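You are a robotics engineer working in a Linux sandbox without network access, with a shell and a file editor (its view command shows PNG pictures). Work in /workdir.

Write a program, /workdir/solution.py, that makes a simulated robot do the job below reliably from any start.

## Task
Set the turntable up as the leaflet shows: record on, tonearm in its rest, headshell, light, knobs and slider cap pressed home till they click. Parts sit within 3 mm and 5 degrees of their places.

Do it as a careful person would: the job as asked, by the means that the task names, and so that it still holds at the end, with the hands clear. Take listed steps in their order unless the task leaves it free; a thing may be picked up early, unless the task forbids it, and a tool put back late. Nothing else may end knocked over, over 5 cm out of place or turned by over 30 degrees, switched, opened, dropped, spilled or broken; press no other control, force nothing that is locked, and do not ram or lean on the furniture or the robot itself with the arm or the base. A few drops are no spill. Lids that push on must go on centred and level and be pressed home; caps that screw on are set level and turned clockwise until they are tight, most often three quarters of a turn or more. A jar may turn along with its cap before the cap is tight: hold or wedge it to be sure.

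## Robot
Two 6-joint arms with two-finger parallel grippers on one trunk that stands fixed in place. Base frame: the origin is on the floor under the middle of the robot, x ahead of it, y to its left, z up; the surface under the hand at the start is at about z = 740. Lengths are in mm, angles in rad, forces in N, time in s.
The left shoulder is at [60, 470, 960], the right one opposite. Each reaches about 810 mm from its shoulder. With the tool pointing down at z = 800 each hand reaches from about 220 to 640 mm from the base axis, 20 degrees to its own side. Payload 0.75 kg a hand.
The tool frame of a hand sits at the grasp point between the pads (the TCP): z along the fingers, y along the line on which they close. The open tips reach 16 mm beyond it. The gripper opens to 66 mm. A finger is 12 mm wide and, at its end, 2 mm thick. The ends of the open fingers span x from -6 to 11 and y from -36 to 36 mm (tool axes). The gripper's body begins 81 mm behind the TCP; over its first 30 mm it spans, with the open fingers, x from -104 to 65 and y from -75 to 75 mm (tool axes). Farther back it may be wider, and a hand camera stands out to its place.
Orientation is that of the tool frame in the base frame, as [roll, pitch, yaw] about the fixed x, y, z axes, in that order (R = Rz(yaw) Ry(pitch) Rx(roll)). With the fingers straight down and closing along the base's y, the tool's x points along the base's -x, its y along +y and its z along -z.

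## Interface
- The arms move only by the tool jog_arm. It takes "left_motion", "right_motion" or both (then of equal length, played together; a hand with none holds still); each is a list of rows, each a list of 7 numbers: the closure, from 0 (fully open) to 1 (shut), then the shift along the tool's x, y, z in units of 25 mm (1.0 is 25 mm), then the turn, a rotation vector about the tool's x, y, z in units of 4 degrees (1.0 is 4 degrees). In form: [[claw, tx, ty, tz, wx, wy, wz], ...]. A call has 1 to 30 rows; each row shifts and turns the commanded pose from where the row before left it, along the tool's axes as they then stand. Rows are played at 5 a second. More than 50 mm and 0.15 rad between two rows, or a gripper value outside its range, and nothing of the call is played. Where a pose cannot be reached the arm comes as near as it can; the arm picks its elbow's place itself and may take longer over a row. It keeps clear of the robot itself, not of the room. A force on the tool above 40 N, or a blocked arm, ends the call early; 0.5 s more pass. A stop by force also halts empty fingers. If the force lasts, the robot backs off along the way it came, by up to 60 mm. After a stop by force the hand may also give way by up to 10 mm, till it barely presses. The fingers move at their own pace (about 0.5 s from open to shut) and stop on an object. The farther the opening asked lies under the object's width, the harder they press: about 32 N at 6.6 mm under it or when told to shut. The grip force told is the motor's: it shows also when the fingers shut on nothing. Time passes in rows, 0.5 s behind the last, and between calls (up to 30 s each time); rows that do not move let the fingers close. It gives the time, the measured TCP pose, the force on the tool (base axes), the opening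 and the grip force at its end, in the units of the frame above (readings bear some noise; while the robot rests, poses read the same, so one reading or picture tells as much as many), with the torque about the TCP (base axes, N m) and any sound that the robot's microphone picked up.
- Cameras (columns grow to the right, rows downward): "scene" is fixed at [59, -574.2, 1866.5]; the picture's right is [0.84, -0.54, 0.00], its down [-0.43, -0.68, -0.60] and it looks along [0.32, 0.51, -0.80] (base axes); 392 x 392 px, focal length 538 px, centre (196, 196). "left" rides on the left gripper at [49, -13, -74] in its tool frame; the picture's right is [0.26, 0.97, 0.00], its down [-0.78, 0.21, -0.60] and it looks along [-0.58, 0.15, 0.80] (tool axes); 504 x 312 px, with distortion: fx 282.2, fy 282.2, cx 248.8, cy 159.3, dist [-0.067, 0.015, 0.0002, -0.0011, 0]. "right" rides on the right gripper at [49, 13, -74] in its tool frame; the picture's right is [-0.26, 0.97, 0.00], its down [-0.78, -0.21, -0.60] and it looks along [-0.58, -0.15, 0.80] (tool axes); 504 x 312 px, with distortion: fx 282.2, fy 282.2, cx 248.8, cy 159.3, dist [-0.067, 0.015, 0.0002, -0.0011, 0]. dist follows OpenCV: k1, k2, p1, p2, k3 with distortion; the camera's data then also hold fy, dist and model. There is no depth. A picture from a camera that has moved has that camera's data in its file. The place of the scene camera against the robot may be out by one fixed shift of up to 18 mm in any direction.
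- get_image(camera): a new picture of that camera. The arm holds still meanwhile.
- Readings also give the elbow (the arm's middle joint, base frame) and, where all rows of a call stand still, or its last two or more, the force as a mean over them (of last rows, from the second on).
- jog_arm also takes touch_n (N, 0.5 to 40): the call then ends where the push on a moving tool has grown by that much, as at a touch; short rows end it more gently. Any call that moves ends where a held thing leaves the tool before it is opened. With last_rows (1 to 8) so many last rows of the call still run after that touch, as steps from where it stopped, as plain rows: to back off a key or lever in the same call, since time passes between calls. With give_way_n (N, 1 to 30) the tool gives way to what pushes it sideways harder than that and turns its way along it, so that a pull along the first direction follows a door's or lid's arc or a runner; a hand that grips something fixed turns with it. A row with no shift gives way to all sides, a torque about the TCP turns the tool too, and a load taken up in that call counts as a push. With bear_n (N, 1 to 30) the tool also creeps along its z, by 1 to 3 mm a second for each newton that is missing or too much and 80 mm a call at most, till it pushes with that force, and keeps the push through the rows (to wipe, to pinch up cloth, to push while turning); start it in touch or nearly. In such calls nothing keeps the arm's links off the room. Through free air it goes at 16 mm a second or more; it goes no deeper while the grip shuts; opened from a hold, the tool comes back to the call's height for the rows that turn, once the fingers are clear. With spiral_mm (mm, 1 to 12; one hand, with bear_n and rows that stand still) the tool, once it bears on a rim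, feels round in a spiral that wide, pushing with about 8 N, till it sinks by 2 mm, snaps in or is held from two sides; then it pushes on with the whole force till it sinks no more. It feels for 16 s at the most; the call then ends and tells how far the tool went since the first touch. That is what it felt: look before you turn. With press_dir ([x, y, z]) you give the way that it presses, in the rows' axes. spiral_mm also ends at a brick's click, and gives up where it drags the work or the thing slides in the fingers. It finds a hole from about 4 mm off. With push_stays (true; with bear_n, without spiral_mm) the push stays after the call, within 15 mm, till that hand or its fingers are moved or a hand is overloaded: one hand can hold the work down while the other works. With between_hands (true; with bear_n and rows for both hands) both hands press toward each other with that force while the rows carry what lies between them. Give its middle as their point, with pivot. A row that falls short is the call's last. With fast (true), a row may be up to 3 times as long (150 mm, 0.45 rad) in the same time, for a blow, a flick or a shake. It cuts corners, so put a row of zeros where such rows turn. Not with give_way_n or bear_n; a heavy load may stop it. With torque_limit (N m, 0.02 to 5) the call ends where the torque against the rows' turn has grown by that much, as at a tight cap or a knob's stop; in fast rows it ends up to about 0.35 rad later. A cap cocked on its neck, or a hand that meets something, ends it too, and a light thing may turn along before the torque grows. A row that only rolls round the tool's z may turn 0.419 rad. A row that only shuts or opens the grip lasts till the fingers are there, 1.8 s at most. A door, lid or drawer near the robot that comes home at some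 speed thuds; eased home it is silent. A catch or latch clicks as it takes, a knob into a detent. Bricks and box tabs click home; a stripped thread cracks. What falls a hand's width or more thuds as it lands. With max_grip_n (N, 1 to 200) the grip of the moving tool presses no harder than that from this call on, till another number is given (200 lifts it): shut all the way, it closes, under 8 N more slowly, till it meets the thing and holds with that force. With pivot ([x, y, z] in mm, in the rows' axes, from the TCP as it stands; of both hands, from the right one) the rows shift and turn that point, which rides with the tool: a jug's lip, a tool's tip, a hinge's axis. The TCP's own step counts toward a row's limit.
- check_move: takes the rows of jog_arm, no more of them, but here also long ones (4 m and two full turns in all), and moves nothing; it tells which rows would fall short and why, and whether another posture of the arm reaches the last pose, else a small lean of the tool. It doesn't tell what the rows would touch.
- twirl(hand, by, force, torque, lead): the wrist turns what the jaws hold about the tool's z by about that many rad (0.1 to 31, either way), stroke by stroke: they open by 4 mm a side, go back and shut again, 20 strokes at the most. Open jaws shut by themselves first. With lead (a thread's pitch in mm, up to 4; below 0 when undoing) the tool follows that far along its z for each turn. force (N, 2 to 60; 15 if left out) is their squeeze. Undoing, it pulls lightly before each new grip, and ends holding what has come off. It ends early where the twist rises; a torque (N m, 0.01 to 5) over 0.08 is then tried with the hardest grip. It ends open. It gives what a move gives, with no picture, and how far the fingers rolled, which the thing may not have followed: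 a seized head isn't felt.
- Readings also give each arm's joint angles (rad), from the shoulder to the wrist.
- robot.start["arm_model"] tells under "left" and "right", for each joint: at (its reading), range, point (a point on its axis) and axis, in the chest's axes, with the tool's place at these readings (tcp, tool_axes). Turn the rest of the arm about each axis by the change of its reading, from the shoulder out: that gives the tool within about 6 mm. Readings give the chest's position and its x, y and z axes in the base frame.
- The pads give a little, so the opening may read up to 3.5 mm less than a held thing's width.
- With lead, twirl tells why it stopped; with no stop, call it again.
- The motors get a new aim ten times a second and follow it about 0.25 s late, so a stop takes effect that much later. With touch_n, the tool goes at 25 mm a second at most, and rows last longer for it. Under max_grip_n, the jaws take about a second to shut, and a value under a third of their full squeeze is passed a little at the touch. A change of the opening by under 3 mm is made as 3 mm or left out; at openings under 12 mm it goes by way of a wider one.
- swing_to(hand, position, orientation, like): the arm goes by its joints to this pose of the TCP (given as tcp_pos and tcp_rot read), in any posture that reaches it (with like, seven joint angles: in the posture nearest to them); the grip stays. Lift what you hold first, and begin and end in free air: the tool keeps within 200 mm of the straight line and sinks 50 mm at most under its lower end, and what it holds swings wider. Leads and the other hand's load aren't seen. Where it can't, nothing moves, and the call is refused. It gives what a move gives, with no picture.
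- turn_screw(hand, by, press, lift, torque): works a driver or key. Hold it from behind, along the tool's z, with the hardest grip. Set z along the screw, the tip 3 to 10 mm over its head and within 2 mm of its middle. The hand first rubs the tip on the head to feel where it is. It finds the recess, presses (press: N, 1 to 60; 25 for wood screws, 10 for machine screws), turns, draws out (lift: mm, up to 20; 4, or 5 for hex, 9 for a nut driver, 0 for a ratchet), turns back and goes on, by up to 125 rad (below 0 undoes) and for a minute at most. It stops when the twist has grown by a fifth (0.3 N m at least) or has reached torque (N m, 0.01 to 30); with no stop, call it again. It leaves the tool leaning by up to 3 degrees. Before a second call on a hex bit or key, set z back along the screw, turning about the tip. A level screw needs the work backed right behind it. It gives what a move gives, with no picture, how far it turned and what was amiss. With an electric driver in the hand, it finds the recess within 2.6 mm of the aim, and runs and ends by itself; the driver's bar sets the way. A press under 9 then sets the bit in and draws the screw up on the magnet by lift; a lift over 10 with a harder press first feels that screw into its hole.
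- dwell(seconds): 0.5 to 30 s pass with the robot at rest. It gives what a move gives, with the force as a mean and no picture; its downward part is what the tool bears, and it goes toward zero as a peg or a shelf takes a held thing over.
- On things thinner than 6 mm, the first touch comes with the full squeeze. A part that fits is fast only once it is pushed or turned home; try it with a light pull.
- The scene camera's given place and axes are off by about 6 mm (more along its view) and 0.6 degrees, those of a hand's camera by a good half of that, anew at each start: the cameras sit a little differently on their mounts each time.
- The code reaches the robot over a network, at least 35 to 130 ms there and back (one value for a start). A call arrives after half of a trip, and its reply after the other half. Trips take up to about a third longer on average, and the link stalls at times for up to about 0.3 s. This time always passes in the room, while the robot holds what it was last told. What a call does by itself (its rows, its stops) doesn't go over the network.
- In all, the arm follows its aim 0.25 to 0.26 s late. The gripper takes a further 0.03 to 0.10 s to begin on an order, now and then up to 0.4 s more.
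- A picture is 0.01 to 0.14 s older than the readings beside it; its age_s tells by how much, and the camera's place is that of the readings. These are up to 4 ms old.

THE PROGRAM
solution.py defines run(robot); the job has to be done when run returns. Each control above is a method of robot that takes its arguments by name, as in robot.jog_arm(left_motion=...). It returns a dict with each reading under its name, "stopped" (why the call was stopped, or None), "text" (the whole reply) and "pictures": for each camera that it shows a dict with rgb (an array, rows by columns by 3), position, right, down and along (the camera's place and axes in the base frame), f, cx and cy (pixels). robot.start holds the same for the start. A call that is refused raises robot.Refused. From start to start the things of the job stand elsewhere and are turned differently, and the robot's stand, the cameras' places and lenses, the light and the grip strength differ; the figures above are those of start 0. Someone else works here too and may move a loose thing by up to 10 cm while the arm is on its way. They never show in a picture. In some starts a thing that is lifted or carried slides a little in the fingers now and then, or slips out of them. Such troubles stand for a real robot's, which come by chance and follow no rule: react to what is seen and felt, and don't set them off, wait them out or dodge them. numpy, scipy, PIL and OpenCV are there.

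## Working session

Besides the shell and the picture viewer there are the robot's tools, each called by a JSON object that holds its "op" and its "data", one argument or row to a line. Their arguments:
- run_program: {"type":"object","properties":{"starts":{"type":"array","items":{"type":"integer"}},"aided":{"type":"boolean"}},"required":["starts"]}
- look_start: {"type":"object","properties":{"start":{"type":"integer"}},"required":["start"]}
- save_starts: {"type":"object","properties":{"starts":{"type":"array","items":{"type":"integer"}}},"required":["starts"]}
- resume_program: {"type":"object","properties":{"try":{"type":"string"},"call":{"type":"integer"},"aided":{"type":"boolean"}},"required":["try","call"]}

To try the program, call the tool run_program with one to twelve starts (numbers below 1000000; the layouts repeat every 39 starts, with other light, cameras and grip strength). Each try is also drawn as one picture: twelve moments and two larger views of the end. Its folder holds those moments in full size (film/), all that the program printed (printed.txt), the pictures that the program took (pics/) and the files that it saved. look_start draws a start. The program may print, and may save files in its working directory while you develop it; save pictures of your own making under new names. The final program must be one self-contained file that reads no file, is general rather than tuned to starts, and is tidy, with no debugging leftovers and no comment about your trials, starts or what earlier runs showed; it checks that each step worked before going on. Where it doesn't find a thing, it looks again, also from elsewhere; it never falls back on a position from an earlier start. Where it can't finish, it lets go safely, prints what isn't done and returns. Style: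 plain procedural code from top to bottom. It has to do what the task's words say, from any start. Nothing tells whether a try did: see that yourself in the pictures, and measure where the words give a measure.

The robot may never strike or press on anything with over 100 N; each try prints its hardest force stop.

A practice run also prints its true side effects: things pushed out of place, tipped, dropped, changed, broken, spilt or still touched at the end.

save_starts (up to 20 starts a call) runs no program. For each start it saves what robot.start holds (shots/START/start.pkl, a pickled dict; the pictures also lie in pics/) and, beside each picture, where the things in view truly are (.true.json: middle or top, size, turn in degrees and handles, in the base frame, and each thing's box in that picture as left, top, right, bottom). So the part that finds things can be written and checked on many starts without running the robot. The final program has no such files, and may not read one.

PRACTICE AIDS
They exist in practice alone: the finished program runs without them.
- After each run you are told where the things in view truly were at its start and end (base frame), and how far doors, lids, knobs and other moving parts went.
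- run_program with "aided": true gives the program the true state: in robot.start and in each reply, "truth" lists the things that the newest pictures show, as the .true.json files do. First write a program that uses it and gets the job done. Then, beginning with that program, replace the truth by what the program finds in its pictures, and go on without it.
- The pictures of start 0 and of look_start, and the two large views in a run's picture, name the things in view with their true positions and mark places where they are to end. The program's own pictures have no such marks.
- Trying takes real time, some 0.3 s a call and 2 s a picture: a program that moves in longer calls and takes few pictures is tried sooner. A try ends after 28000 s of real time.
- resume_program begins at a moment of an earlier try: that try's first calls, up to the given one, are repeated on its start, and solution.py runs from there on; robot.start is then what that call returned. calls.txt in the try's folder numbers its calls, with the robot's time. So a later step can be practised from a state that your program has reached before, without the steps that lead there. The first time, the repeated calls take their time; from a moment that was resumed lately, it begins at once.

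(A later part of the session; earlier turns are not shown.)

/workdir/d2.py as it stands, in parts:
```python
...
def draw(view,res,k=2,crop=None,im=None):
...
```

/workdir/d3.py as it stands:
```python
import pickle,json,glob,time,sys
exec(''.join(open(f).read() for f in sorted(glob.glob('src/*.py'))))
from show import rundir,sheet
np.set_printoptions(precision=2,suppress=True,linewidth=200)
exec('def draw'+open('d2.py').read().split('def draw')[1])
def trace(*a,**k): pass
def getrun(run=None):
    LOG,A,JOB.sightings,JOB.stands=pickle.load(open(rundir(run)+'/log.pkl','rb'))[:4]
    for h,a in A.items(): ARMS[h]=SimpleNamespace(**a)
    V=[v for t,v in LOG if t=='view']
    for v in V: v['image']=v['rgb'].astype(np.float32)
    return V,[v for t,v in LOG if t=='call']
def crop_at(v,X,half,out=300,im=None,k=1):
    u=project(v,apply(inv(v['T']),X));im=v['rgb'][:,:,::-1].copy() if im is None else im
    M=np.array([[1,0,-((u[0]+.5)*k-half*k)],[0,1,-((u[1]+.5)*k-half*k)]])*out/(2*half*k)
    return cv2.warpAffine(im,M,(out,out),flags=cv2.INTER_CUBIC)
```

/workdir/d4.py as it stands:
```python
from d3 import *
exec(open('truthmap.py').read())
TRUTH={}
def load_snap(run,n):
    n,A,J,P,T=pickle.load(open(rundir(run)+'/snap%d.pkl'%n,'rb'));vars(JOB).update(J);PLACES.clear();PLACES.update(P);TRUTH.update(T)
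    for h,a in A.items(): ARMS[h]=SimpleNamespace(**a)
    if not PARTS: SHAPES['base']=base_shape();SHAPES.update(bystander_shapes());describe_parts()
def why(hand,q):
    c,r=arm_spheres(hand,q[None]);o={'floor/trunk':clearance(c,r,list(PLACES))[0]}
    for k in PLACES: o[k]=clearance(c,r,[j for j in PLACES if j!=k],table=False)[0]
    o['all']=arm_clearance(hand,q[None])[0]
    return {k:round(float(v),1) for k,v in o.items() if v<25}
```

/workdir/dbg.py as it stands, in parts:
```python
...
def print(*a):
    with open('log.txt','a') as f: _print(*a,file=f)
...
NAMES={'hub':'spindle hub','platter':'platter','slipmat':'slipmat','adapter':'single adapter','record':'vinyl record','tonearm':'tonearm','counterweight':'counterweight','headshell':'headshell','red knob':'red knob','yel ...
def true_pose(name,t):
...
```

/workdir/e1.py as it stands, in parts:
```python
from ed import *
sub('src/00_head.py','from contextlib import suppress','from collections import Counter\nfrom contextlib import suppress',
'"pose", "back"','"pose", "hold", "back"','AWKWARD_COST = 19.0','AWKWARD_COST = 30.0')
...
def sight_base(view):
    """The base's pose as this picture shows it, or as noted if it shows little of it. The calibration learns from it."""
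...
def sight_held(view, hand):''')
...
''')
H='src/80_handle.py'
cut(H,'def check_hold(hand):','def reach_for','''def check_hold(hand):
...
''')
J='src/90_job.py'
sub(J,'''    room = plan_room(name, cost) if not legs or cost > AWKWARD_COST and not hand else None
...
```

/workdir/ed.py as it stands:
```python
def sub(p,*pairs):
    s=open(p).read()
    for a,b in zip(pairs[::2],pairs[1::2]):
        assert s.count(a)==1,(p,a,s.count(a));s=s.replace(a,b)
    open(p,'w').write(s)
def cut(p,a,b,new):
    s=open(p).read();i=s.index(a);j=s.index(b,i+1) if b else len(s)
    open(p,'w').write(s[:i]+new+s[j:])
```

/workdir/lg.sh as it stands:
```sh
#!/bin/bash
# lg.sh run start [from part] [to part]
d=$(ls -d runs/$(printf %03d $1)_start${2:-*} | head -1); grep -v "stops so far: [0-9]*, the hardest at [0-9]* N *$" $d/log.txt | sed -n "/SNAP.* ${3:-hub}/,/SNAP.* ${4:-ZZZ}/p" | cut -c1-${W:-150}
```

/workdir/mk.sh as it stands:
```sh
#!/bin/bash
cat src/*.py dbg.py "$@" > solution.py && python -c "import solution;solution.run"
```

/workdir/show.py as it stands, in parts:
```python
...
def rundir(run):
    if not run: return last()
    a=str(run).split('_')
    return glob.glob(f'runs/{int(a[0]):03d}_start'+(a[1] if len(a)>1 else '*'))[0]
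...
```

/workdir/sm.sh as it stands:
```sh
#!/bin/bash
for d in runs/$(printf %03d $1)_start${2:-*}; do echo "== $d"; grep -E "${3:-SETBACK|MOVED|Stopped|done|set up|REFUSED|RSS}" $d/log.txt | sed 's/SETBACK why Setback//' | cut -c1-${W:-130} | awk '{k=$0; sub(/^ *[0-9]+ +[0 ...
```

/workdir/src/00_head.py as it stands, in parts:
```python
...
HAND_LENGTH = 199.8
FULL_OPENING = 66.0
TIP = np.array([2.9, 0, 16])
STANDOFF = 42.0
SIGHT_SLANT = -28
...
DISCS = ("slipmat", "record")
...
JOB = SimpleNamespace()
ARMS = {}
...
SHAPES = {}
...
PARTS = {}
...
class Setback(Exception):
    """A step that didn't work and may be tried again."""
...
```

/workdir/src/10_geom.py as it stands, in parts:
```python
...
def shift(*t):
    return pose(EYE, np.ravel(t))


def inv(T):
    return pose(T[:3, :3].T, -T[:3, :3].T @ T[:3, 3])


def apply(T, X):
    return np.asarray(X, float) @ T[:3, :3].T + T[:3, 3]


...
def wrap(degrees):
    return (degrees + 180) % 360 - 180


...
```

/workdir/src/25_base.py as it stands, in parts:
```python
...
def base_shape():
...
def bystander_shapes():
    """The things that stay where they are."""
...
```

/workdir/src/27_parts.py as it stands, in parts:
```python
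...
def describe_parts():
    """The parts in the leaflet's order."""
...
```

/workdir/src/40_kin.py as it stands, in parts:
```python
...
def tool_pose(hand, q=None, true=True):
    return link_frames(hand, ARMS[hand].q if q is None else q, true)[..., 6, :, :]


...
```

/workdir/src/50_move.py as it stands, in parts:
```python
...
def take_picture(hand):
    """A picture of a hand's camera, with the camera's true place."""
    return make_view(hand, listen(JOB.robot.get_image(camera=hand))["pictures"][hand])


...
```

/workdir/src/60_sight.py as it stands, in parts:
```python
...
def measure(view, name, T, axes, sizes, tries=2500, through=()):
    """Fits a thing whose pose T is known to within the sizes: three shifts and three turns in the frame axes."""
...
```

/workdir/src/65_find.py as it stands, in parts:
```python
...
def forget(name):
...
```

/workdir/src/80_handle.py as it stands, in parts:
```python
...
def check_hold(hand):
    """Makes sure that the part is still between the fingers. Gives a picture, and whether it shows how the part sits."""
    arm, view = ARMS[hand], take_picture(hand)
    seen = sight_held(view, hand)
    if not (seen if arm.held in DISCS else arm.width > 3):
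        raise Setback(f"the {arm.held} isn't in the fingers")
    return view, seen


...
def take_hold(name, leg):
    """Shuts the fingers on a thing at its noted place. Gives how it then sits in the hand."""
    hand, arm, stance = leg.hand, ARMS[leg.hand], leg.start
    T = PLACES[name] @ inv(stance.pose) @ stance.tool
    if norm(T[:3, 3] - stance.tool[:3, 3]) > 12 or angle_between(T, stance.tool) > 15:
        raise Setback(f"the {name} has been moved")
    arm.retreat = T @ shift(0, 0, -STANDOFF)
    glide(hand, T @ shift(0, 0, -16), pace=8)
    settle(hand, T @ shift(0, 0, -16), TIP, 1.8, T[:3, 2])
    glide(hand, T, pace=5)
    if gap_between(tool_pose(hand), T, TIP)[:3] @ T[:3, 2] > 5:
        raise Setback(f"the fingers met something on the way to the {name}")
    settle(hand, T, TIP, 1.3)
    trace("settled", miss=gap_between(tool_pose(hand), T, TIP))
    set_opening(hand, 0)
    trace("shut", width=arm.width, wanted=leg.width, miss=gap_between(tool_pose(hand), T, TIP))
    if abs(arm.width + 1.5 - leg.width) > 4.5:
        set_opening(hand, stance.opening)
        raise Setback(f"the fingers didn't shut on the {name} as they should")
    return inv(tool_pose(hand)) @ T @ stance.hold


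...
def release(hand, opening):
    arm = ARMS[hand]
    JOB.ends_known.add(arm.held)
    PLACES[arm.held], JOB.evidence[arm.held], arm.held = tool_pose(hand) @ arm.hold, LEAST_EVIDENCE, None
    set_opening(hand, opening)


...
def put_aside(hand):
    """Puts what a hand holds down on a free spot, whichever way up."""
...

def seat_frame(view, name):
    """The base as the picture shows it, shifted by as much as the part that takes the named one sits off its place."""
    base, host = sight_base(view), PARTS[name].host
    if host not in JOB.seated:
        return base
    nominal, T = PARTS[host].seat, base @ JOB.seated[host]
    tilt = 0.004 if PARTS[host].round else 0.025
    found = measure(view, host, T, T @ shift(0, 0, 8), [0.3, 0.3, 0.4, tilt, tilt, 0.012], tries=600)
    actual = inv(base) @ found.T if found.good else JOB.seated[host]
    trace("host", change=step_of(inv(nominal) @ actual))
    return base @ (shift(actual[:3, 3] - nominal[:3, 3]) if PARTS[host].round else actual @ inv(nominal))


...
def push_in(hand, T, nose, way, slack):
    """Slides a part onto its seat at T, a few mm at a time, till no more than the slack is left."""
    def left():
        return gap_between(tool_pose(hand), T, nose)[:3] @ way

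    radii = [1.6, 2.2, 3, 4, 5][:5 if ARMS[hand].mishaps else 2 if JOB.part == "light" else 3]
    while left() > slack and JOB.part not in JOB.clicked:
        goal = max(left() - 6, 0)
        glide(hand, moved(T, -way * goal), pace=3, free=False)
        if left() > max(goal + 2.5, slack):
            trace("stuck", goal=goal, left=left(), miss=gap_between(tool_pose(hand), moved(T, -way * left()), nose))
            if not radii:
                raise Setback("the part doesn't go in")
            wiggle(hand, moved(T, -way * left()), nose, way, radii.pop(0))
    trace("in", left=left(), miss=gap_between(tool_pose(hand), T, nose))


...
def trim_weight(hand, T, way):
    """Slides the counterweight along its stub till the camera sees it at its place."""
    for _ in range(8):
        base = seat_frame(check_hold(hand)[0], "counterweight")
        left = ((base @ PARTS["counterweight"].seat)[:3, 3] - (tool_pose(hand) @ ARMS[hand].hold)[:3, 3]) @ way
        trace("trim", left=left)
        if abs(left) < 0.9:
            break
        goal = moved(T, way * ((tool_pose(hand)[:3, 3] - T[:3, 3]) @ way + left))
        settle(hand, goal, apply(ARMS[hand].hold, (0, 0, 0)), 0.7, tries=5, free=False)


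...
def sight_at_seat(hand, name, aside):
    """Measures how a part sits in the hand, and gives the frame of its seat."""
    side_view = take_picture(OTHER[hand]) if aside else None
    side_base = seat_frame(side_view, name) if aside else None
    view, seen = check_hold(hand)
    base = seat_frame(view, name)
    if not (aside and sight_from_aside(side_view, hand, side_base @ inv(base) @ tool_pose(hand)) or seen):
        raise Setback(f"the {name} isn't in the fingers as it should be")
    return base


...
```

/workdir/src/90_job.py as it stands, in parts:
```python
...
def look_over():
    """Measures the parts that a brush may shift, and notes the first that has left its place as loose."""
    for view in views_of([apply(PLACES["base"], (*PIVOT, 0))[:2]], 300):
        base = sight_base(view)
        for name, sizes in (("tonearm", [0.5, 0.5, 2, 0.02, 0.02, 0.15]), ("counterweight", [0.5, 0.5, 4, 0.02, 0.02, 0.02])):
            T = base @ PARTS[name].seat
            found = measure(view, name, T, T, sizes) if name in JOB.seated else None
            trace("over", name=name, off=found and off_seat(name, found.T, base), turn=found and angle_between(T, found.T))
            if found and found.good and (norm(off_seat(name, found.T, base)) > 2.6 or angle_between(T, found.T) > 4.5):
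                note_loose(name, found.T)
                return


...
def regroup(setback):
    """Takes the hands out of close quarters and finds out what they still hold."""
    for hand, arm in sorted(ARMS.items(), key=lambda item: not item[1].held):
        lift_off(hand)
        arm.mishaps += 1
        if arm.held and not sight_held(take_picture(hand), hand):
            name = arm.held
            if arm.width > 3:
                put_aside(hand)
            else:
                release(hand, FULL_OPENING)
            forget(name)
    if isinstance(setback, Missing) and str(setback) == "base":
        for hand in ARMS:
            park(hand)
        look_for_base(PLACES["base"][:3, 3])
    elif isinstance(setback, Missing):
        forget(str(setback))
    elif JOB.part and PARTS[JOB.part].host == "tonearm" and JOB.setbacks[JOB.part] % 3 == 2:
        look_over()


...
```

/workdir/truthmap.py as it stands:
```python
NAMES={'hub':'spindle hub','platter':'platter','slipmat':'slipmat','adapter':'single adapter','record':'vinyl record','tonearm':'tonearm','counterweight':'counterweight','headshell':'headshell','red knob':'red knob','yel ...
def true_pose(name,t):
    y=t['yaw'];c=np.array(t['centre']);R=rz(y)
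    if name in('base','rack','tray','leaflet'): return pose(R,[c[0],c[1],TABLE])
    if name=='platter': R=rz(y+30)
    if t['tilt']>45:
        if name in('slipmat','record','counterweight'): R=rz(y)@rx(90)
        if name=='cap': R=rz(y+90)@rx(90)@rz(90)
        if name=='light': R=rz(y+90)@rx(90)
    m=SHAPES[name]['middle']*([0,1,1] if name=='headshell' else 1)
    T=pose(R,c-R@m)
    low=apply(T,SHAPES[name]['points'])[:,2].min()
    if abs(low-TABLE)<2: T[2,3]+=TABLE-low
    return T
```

```bash
cd /workdir; ./lg.sh 40 143 record | grep -v "support 0\.[789]\|support 1\|MOVED" | head -70 | cut -c1-140; cat runs/040_start143/printed.txt;  ./sm.sh 40 136 'SETBACK|Stopped|towed|aside|stuck|over|TRUE'
```

```text
SNAP 249 record
 249  389 PLAN record 30.6 L*25/84(cam above)
 249  389 PLAN record 3.8 L30/84(cam above)
 249  389 PLAN record 4.0 L30/84(cam above)
 249  389 PLAN record 6.8 L30/84(cam above)
 249  389 PLAN record 29.2 L*31/84(cam above)
 249  389 PLAN record 4.2 L30/84(cam above)
 249  389 PLAN record 4.7 L40/84(cam above)
 249  389 PLAN record 28.9 L*9/84(cam above)
 249  389 PLAN record 30.4 L*15/84(cam above)
 256  400 rack v55 support 0.54 count 161 surprise 2.9
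 256  400 rack v55 support 0.55 count 161 surprise 2.9
 258  404 settled miss [0.1 0.5 -0.9 0.2 -0.1 -0.1]
 259  406 shut width 17.3 wanted 18 miss [0.5 0.7 -0.3 0.2 -0.2 -0.1]
 260  407 tow done 9.7 n 0.0 miss [-0.1 0.6 0.1 0.2 0.3 -0.1] force [12.9 0.8 -2.4]
 261  408 tow done 17.4 n 0.0 miss [-0.1 0.5 -0.1 0.2 0.2 -0.1] force [12.5 0.1 -3.2]
 262  410 tow done 26.2 n 0.0 miss [-0.2 1.7 0.1 0.1 0.4 -0.1] force [12.6 0.3 -2.8]
 263  411 tow done 34.8 n 0.0 miss [-0.2 1.4 0.0 0.2 0.3 -0.1] force [11.6 -0.2 -2.9]
 264  412 tow done 43.1 n 0.0 miss [-0.1 1.0 0.1 0.2 0.3 0.0] force [11.2 0.1 -3.4]
 265  414 tow done 51.7 n 0.0 miss [-0.1 0.9 0.1 0.2 0.2 0.0] force [10.6 -0.2 -3.4]
 266  415 tow done 60.7 n 0.0 miss [-0.1 1.8 0.2 -0.0 0.2 0.1] force [10.1 0.0 -3.1]
 267  416 tow done 68.8 n 0.0 miss [-0.1 1.1 0.4 -0.0 0.2 -0.0] force [10.1 -0.1 -3.3]
 268  418 tow done 78.0 n 0.0 miss [-0.1 1.2 0.1 0.1 0.2 0.0] force [10.1 0.1 -3.8]
 269  419 tow done 86.8 n 0.0 miss [-0.2 1.7 0.3 0.1 0.2 0.0] force [9.2 0.4 -3.4]
 270  421 tow done 96.3 n 0.0 miss [-0.1 0.8 0.5 0.1 0.2 -0.0] force [9.4 0.2 -3.5]
 273  426 towed thing rack wanted [-27.1 7.0 0.0] way [-25.8 5.7 0.9] turn 19.3
 273  426 PLAN record 3.8 L30/84(cam above)
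 278  432 record v56 support 0.69 count 87 surprise 3.7
 280  436 settled miss [-0.0 0.9 -0.5 -0.1 0.1 0.1]
 281  437 shut width 1.1 wanted 2 miss [-0.2 1.0 -0.0 -0.1 0.2 0.1]
 283  440 record v57 support 0.58 count 81 surprise 2.5
 283  440 record v57 support 0.47 count 174 surprise 2.1
 283  440 SETBACK why Setback("the record isn't in the fingers")
 284  440 record v58 support 0.55 count 79 surprise 2.4
 284  440 record v58 support 0.51 count 81 surprise 1.2
 297  455 base v62 support 0.00 count 0 surprise 0.0
 303  465 base v64 support 0.00 count 0 surprise 0.0
 313  479 base v67 support 0.00 count 0 surprise 0.0
 320  488 base v69 support 0.00 count 0 surprise 0.0
 329  500 base v72 support 0.00 count 0 surprise 0.0
 332  504 base v73 support 0.00 count 0 surprise 0.0
 335  508 base v74 support 0.00 count 0 surprise 0.0
 338  512 base v75 support 0.00 count 0 surprise 0.0
 344  520 base v77 support 0.00 count 0 surprise 0.0
 350  530 base v79 support 0.00 count 0 surprise 0.0
 372  567 base v86 support 0.00 count 0 surprise 0.0
 378  577 base v88 support 0.00 count 0 surprise 0.0
 396  602 base v94 support 0.00 count 0 surprise 0.0
 420  635 base v102 support 0.00 count 0 surprise 0.0
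 423  638 base v103 support 0.00 count 0 surprise 0.0
 423  638 SETBACK why Setback("the record isn't to be seen")
 435  653 base v107 support 0.00 count 0 surprise 0.0
 441  663 base v109 support 0.00 count 0 surprise 0.0
 450  676 base v112 support 0.00 count 0 surprise 0.0
 459  688 base v115 support 0.00 count 0 surprise 0.0
 465  697 base v117 support 0.00 count 0 surprise 0.0
 468  700 base v118 support 0.00 count 0 surprise 0.0
 471  705 base v119 support 0.00 count 0 surprise 0.0
 474  709 base v120 support 0.00 count 0 surprise 0.0
 480  717 base v122 support 0.00 count 0 surprise 0.0
 486  727 base v124 support 0.00 count 0 surprise 0.0
 508  761 base v131 support 0.00 count 0 surprise 0.0
 514  771 base v133 support 0.00 count 0 surprise 0.0
 532  796 base v139 support 0.00 count 0 surprise 0.0
 556  830 base v147 support 0.00 count 0 surprise 0.0
 559  834 base v148 support 0.00 count 0 surprise 0.0
 559  834 SETBACK why Setback("the record isn't to be seen")
 571  848 base v152 support 0.00 count 0 surprise 0.0
 577  857 base v154 support 0.00 count 0 surprise 0.0
 586  869 base v157 support 0.00 count 0 surprise 0.0
== runs/040_start136
 116  158 stuck goal 3.0 left 6.7 miss [-0.9 0.1 0.0 0.3 0.3 0.1]
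     TRUE hub [-0.22 -0.12 -0.25] tilt 0 yaw -44
     TRUE platter [-0.22 -0.12  0.  ] tilt 0 yaw 100
     TRUE slipmat [ 0.78 -0.1   0.5 ] tilt 0 yaw 126
     TRUE adapter [-0.2  -1.12  0.5 ] tilt 0 yaw -116
     TRUE record [-0.2  -1.12  0.5 ] tilt 0 yaw 131
     TRUE tonearm [-0.43  0.51 -0.85] tilt 90 yaw 0
     TRUE counterweight [-0.34 -0.98 -0.3 ] tilt 90 yaw 0
 357  539 aside change [0.5 -0.0 -2.6 -0.0 -1.2 0.0]
 361  546 stuck goal 4.6 left 10.8 miss [0.0 -1.7 1.5 0.3 -0.6 0.1]
 363  554 stuck goal 4.6 left 10.7 miss [0.0 -1.5 0.5 0.5 -0.4 -0.1]
 365  563 stuck goal 4.6 left 10.6 miss [0.0 -2.3 -0.5 0.2 -0.3 0.0]
 367  571 stuck goal 4.7 left 10.5 miss [0.0 -2.4 1.5 0.7 -0.6 -0.4]
 367  571 ("the part doesn't go in")
 380  585 aside change [0.5 0.1 -1.1 0.1 0.9 -0.2]
 388  596 stuck goal 4.6 left 10.3 miss [0.0 -0.3 1.4 0.4 -0.4 -0.2]
   (x2)
     TRUE headshell [-0.8   0.14 -1.83] tilt 92 yaw 0
     TRUE red knob [-0.24  0.21 -0.4 ] tilt 0 yaw 110
 479  736 stuck goal 6.2 left 9.7 miss [-0.9 -0.3 0.0 -0.0 0.1 0.0]
     TRUE yellow knob [-0.37  0.2  -0.4 ] tilt 0 yaw -159
     TRUE blue knob [ 0.5  0.2 -0.4] tilt 0 yaw 36
     TRUE cap [ 0.41  0.19 -0.5 ] tilt 0 yaw 0
 617  978 towed thing base wanted [-28.4 -28.3 0.0] way [-23.1 -20.4 0.0] turn 8.4
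 669 1095 stuck goal 7.3 left 9.9 miss [-0.4 -1.1 0.0 -0.6 0.0 0.0]
     TRUE light [-1.71 -0.14  0.7 ] tilt 1 yaw -24
 685 1124 over name tonearm off [-0.5 0.1 -1.1] turn 1.3
 685 1124 over name counterweight off [0.0 0.9 0.0] turn 0.4
     TRUE hub [ 0.19  1.01 -0.25] tilt 0 yaw -47
     TRUE platter [0.19 1.01 0.  ] tilt 0 yaw 97
     TRUE slipmat [0.19 1.01 0.5 ] tilt 0 yaw 122
     TRUE adapter [0.19 1.01 0.5 ] tilt 0 yaw -118
     TRUE record [-0.8   1.15  0.5 ] tilt 0 yaw 128
     TRUE tonearm [-0.07 -0.33 -0.85] tilt 90 yaw -1
     TRUE counterweight [ 0.51  0.62 -0.3 ] tilt 90 yaw -1
     TRUE headshell [-1.98 -0.31 -0.83] tilt 91 yaw -1
     TRUE red knob [ 0.13 -0.86 -0.4 ] tilt 0 yaw 110
     TRUE yellow knob [ 0.24 -0.36 -0.4 ] tilt 0 yaw -159
     TRUE blue knob [-0.78 -0.71 -0.4 ] tilt 0 yaw 35
     TRUE cap [-0.94 -0.18 -0.5 ] tilt 0 yaw 0
     TRUE light [-1.71 -0.14  0.7 ] tilt 1 yaw -24
```

```bash
cd /workdir && python - <<'E'
import sys;sys.argv=['x']
from d4 import *
SHAPES['base']=base_shape();SHAPES.update(bystander_shapes());describe_parts()
V,C=getrun('40_143')
ims=[draw(V[i],[f for t,f in V[i]['fits'] if t in('record','rack')][0],2) for i in (55,56,57)]
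i=[v['i'] for v in V for t,f in v['fits'] if t=='slipmat' and 'slipmat' not in v['places']][0]
cv2.imwrite('v/a.png',cv2.resize(np.vstack([np.hstack(ims[:2]),np.hstack([ims[2],draw(V[58],V[58]['fits'][1][1],2)])]),None,fx=.75,fy=.75,interpolation=cv2.INTER_AREA))
for r in ['40_143','40_136','39_78','39_88','39_103','39_105','39_92','38_42','38_47']:
    V,C=getrun(r);w=[round(c['r'][h+'_gripper_width'],1) for c in C for h in ('left','right') if c['r'].get(h+'_gripper_width',9)<3]
    print(r,sorted(Counter(w).items()))
E
grep -h "shut width .* wanted 2 " runs/0{38,39,40}*/log.txt | awk '{printf "%s ",$5}'; grep -h -A2 "shut width .* wanted 2 " runs/0{38,39,40}*/log.txt | awk '/support/{printf "%s:%s/%s ",substr($3,1,1),$6,$8}'
```

```text
40_143 [(0.5, 1), (1.1, 19), (1.4, 3)]
40_136 [(0.0, 257), (0.8, 20), (1.2, 22)]
39_78 [(0.0, 55), (0.6, 20), (0.8, 17), (1.1, 1)]
39_88 [(0.0, 92), (0.7, 18), (1.1, 28), (1.3, 2)]
39_103 [(0.0, 25), (0.9, 21), (1.0, 18)]
39_105 [(0.0, 160), (0.9, 17), (1.2, 24)]
39_92 [(0.0, 2), (0.9, 36)]
38_42 [(0.0, 224), (0.7, 42), (1.1, 4)]
38_47 [(0.0, 309), (0.8, 24), (1.2, 23)]
0.7 0.7 1.2 0.6 1.2 0.8 1.2 0.6 0.7 0.7 1.0 0.9 1.2 3.1 0.0 1.2 1.2 1.2 0.8 0.6 1.1 0.7 0.9 0.7 0.9 0.9 1.0 1.0 1.2 1.2 1.1 1.1 s:0.95/132 r:0.97/89 s:0.87/112 r:1.00/83 s:0.93/82 r:0.95/92 s:0.97/185 r:1.00/86 s:0.98/120 r:0.89/81 s:0.89/73 r:0.85/91 s:0.91/128 r:0.68/79 r:0.36/115 r:0.42/115 s:0.99/197 r:0.75/93 s:0.99/112 s:1.00/74 r:0.95/88 s:0.91/84 r:0.80/98 s:0.98/126 r:0.97/85 s:0.92/83 r:0.83/91 s:0.93/126 r:0.92/79 s:0.90/78 r:0.75/79 s:0.95/105 r:0.58/81 
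```

View /workdir/v/a.png

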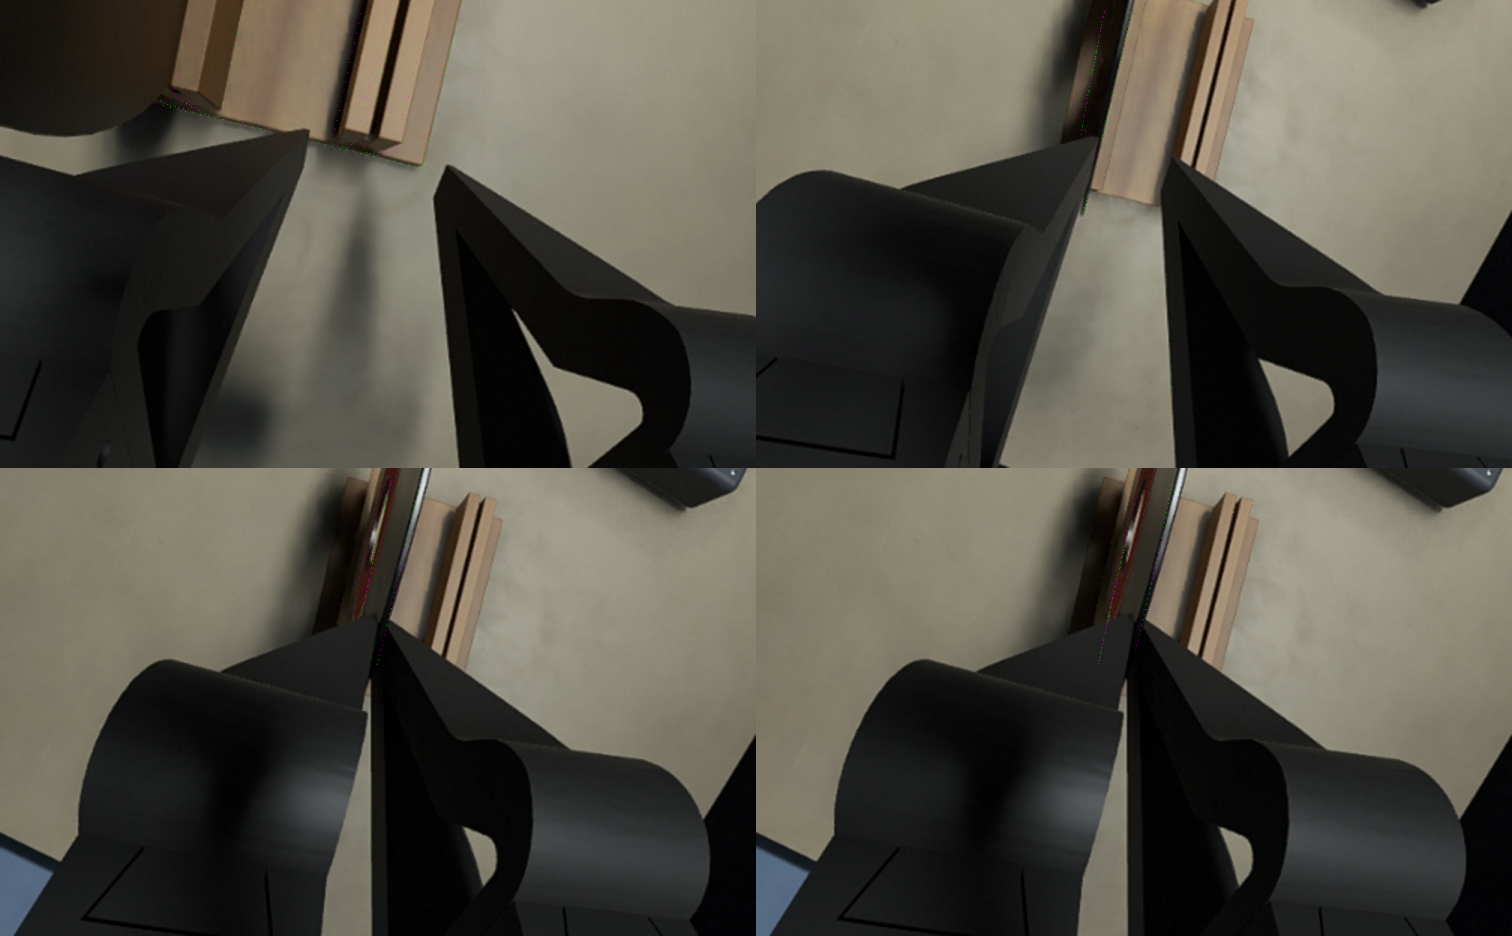

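```bash
cd /workdir && cat > g3.py <<'E'
# true offset of the part at each 'close'
from d4 import *
import re
SHAPES['base']=base_shape();SHAPES.update(bystander_shapes());describe_parts()
want=sys.argv[1].split(',')
for run in sys.argv[2:]:
    V,C=getrun(run);T={};H={}
    for c in C:
        T=dict(T);T.update({t['name']:t for t in c['r'].get('truth') or []});H[c['n']]=T
    for l in open(rundir(run)+'/log.txt'):
        if l.startswith('SNAP'): part=l.split(None,2)[2].strip();aside='';continue
        if 'aside change' in l: aside=l.split('change')[1].strip()
        if 'host change' in l: host=l.split('change')[1].strip()
        if 'close miss' in l and part in want and aside is not None:
            n=int(l.split()[0]);T=H[n];B=true_pose('base',T['turntable base']);m=SHAPES[part]['middle']*([0,1,1] if part=='headshell' else 1);t=T[NAMES[part]]
            o=apply(inv(B),t['centre'])-apply(PARTS[part].seat,m);e=''
            if PARTS[part].host=='tonearm': e='arm %s host %s'%((apply(inv(B),T['tonearm']['centre'])-apply(PARTS['tonearm'].seat,SHAPES['tonearm']['middle'])).round(1),host)
            print(run,part[:5],n,o.round(1),'tilt',t['tilt'],'yaw %.0f'%wrap(t['yaw']-T['turntable base']['yaw']),e,'aside',aside);aside=None
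        if 'stuck' in l and part in want: print('     stuck',end='')
        if 'SETBACK' in l: aside=''
E
python g3.py headshell 40_136 39_78 39_88 39_103 39_105 39_97 39_89;  ./lg.sh 40 136 headshell red | sed -n 6,45p | cut -c1-120
```

```text
40_136 heads 360 [-0.6 -8.9 -1.8] tilt 91 yaw 0 arm [-0.4  0.5  0.2] host [-0.1 -0.1 -0.9 -1.0 0.0 -0.1] aside [0.5 -0.0 -2.6 -0.0 -1.2 0.0]
     stuck     stuck     stuck     stuck40_136 heads 387 [-1.6 -8.9  2.2] tilt 89 yaw 0 arm [-0.4  0.5  1.2] host [-0.0 -0.2 -0.8 -1.7 -0.2 -0.5] aside [0.5 0.1 -1.1 0.1 0.9 -0.2]
     stuck     stuck39_78 heads 363 [-1.4 -9.9  3.2] tilt 89 yaw 0 arm [-0.6  0.5  0.1] host [-0.1 0.5 -0.6 -1.7 0.5 -0.3] aside 
     stuck     stuck39_88 heads 564 [ -1.1 -10.4   5.2] tilt 87 yaw 0 arm [-0.4  1.1  1.2] host [-0.1 -0.6 0.3 -2.3 0.0 -0.3] aside 
     stuck39_103 heads 454 [ 0.8 -9.8  5.2] tilt 89 yaw 0 arm [0.1 1.5 1.2] host [0.2 -0.2 -0.9 -2.5 -1.1 0.0] aside 
     stuck39_105 heads 388 [ -0.8 -11.9   3.2] tilt 89 yaw 0 arm [-0.1  0.5  0.2] host [-0.0 0.1 -0.1 -1.5 0.5 -0.5] aside 
     stuck39_97 heads 333 [ -0.6 -10.9   5.2] tilt 89 yaw 0 arm [-0.4  0.5  1.2] host [-0.3 -0.3 -0.4 -2.4 0.9 -0.6] aside 
     stuck39_89 heads 495 [  1.2 -13.    3.2] tilt 88 yaw 0 arm [-0.1  0.5  1.2] host [0.0 -0.2 0.0 -1.7 -0.1 0.3] aside 
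39_89 heads 556 [  0.2 -11.9  -0.8] tilt 91 yaw -1 arm [-8.   2.8  1.2] host [-0.0 -0.0 -0.3 0.0 -0.1 -0.2] aside 
39_89 heads 600 [-0.7 -9.9 -0.8] tilt 91 yaw 0 arm [-8.   2.8  1.2] host [-0.0 -0.0 -0.3 0.0 -0.1 -0.2] aside 
     stuck39_89 heads 681 [ -0.8 -11.9  -0.8] tilt 90 yaw 0 arm [-8.   2.8  1.2] host [-0.0 -0.0 -0.3 0.0 -0.1 -0.2] aside 
39_89 heads 718 [  0.2 -11.9   0.2] tilt 90 yaw 0 arm [-8.   2.8  1.2] host [-0.0 -0.0 -0.3 0.0 -0.1 -0.2] aside 
39_89 heads 782 [  0.2 -11.9   5.2] tilt 86 yaw 1 arm [-8.   2.8  1.2] host [0.1 -0.4 -0.5 -2.5 -0.3 -0.0] aside 
39_89 heads 843 [  0.2 -12.9   4.2] tilt 86 yaw -4 arm [-8.   2.8  1.2] host [-0.1 -0.3 -0.4 -2.1 -1.4 -0.3] aside 
 348  530 headshell v71 support 0.89 count 123 surprise 1.6
 348  530 hold change [-0.0 -0.6 -1.0 -0.6 0.5 0.3]
 348  530 PLAN headshell 0.1 R1/1(cam below)
 352  534 base v72 support 0.90 count 179 surprise 1.2
 356  539 base v73 support 0.95 count 397 surprise 1.2
 356  539 tonearm v73 support 0.85 count 198 surprise 1.5
 356  539 host change [0.3 0.4 -0.7 0.4 0.1 0.2]
 357  539 headshell v74 support 0.88 count 134 surprise 0.6
 357  539 hold change [-0.0 -0.1 -0.2 0.2 0.9 -0.1]
 357  539 base v74 support 0.91 count 196 surprise 1.4
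 357  539 tonearm v74 support 0.95 count 88 surprise 1.8
 357  539 host change [-0.1 -0.1 -0.9 -1.0 0.0 -0.1]
 357  539 headshell v73 support 0.96 count 49 surprise 1.1
 357  539 aside change [0.5 -0.0 -2.6 -0.0 -1.2 0.0]
 360  544 close miss [-0.9 -0.0 0.1 -0.0 -0.2 0.3]
 361  546 stuck goal 4.6 left 10.8 miss [0.0 -1.7 1.5 0.3 -0.6 0.1]
 363  554 stuck goal 4.6 left 10.7 miss [0.0 -1.5 0.5 0.5 -0.4 -0.1]
 365  563 stuck goal 4.6 left 10.6 miss [0.0 -2.3 -0.5 0.2 -0.3 0.0]
 367  571 stuck goal 4.7 left 10.5 miss [0.0 -2.4 1.5 0.7 -0.6 -0.4]
 367  571 SETBACK why Setback("the part doesn't go in")
 370  574 headshell v75 support 0.90 count 131 surprise 2.9
 370  574 hold change [-0.4 0.6 1.8 1.0 -0.6 0.4]
 370  574 PLAN headshell 2.1 R2/2(cam below)
 374  578 base v76 support 0.92 count 183 surprise 0.7
 379  585 base v77 support 0.88 count 239 surprise 1.2
 379  585 tonearm v77 support 0.80 count 91 surprise 1.3
 379  585 host change [0.4 0.2 -1.0 -0.7 -0.6 -0.4]
 380  585 headshell v78 support 0.84 count 134 surprise 0.4
 380  585 hold change [-0.1 -0.1 0.2 -0.2 -0.3 -0.0]
 380  585 base v78 support 0.89 count 197 surprise 1.4
 380  585 tonearm v78 support 0.83 count 86 surprise 2.0
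 380  585 host change [-0.0 -0.2 -0.8 -1.7 -0.2 -0.5]
 380  585 headshell v77 support 0.85 count 72 surprise 0.8
 380  585 aside change [0.5 0.1 -1.1 0.1 0.9 -0.2]
 387  594 close miss [-0.9 -0.4 -0.4 -0.2 0.2 -0.0]
 388  596 stuck goal 4.6 left 10.3 miss [0.0 -0.3 1.4 0.4 -0.4 -0.2]
 390  605 stuck goal 1.2 left 7.7 miss [0.0 -0.4 1.3 0.4 -0.7 -0.0]
 391  611 in left 5.5 miss [5.4 1.0 -1.0 -0.1 0.4 0.2]
 396  617 base v79 support 0.87 count 119 surprise 1.5
 403  627 close miss [0.1 -0.2 -0.7 0.1 0.0 -0.0]
```

```bash
cd /workdir && cat > e2.py <<'E'
from ed import *
H='src/80_handle.py'
sub('src/00_head.py','FULL_OPENING = 66.0\n','FULL_OPENING = 66.0\nEMPTY_WIDTH = 0.25\n')
sub(H,'''    arm, view = ARMS[hand], take_picture(hand)
    seen = sight_held(view, hand)
    if not (seen if arm.held in DISCS else arm.width > 3):
        raise Setback(f"the {arm.held} isn't in the fingers")
    return view, seen
''','''    if ARMS[hand].width < EMPTY_WIDTH:
        raise Setback(f"the {ARMS[hand].held} has left the fingers")
    view = take_picture(hand)
    return view, sight_held(view, hand)
''','if abs(arm.width + 1.5 - leg.width) > 4.5:','if arm.width < EMPTY_WIDTH or abs(arm.width + 1.5 - leg.width) > 4.5:',
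'''def seat_frame(view, name):
    """The base as the picture shows it, shifted by as much as the part that takes the named one sits off its place."""
    base, host = sight_base(view), PARTS[name].host
''','''def seat_frame(view, name, base):
    """The base as seen in a picture, shifted by as much as the part that takes the named one sits off its place."""
    host = PARTS[name].host
''','''        base = seat_frame(check_hold(hand)[0], "counterweight")
''','''        view = check_hold(hand)[0]
        base = seat_frame(view, "counterweight", sight_base(view))
''','seat_frame(side_view, name) if aside','sight_base(side_view) if aside',
'''    base = seat_frame(view, name)
    if not (aside''','''    base = sight_base(view)
    if not (aside''','''as it should be")
    return base
''','''as it should be")
    return seat_frame(view, name, base)
''','''        base = seat_frame(view, name)
        found = measure(view, name, tool_pose(hand) @ arm.hold, tool_pose(hand) @ shift(0, 0, 85), sizes)
''','''        base = seat_frame(view, name, sight_base(view))
        found = measure(view, name, tool_pose(hand) @ arm.hold, tool_pose(hand) @ shift(0, 0, 85), sizes)
        if not found.good:
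            found = measure(view, name, tool_pose(hand) @ arm.hold, tool_pose(hand), [5, 1, 5, 0.06, 0.25, 0.06], 8000)
''','[:5 if ARMS[hand].mishaps else 2 if JOB.part == "light" else 3]','[:2 if JOB.part == "light" and not ARMS[hand].mishaps else 5]')
sub('src/90_job.py','''        if arm.held and not sight_held(take_picture(hand), hand):
            name = arm.held
            if arm.width > 3:
                put_aside(hand)
            else:
                release(hand, FULL_OPENING)
            forget(name)
''','''        name = arm.held
        if name and arm.width < EMPTY_WIDTH:
            release(hand, FULL_OPENING)
            forget(name)
        elif name and not sight_held(take_picture(hand), hand) and name not in DISCS and arm.mishaps > 1:
            put_aside(hand)
            forget(name)
''')
E
python e2.py && ./mk.sh
```

```text
(no output)
```

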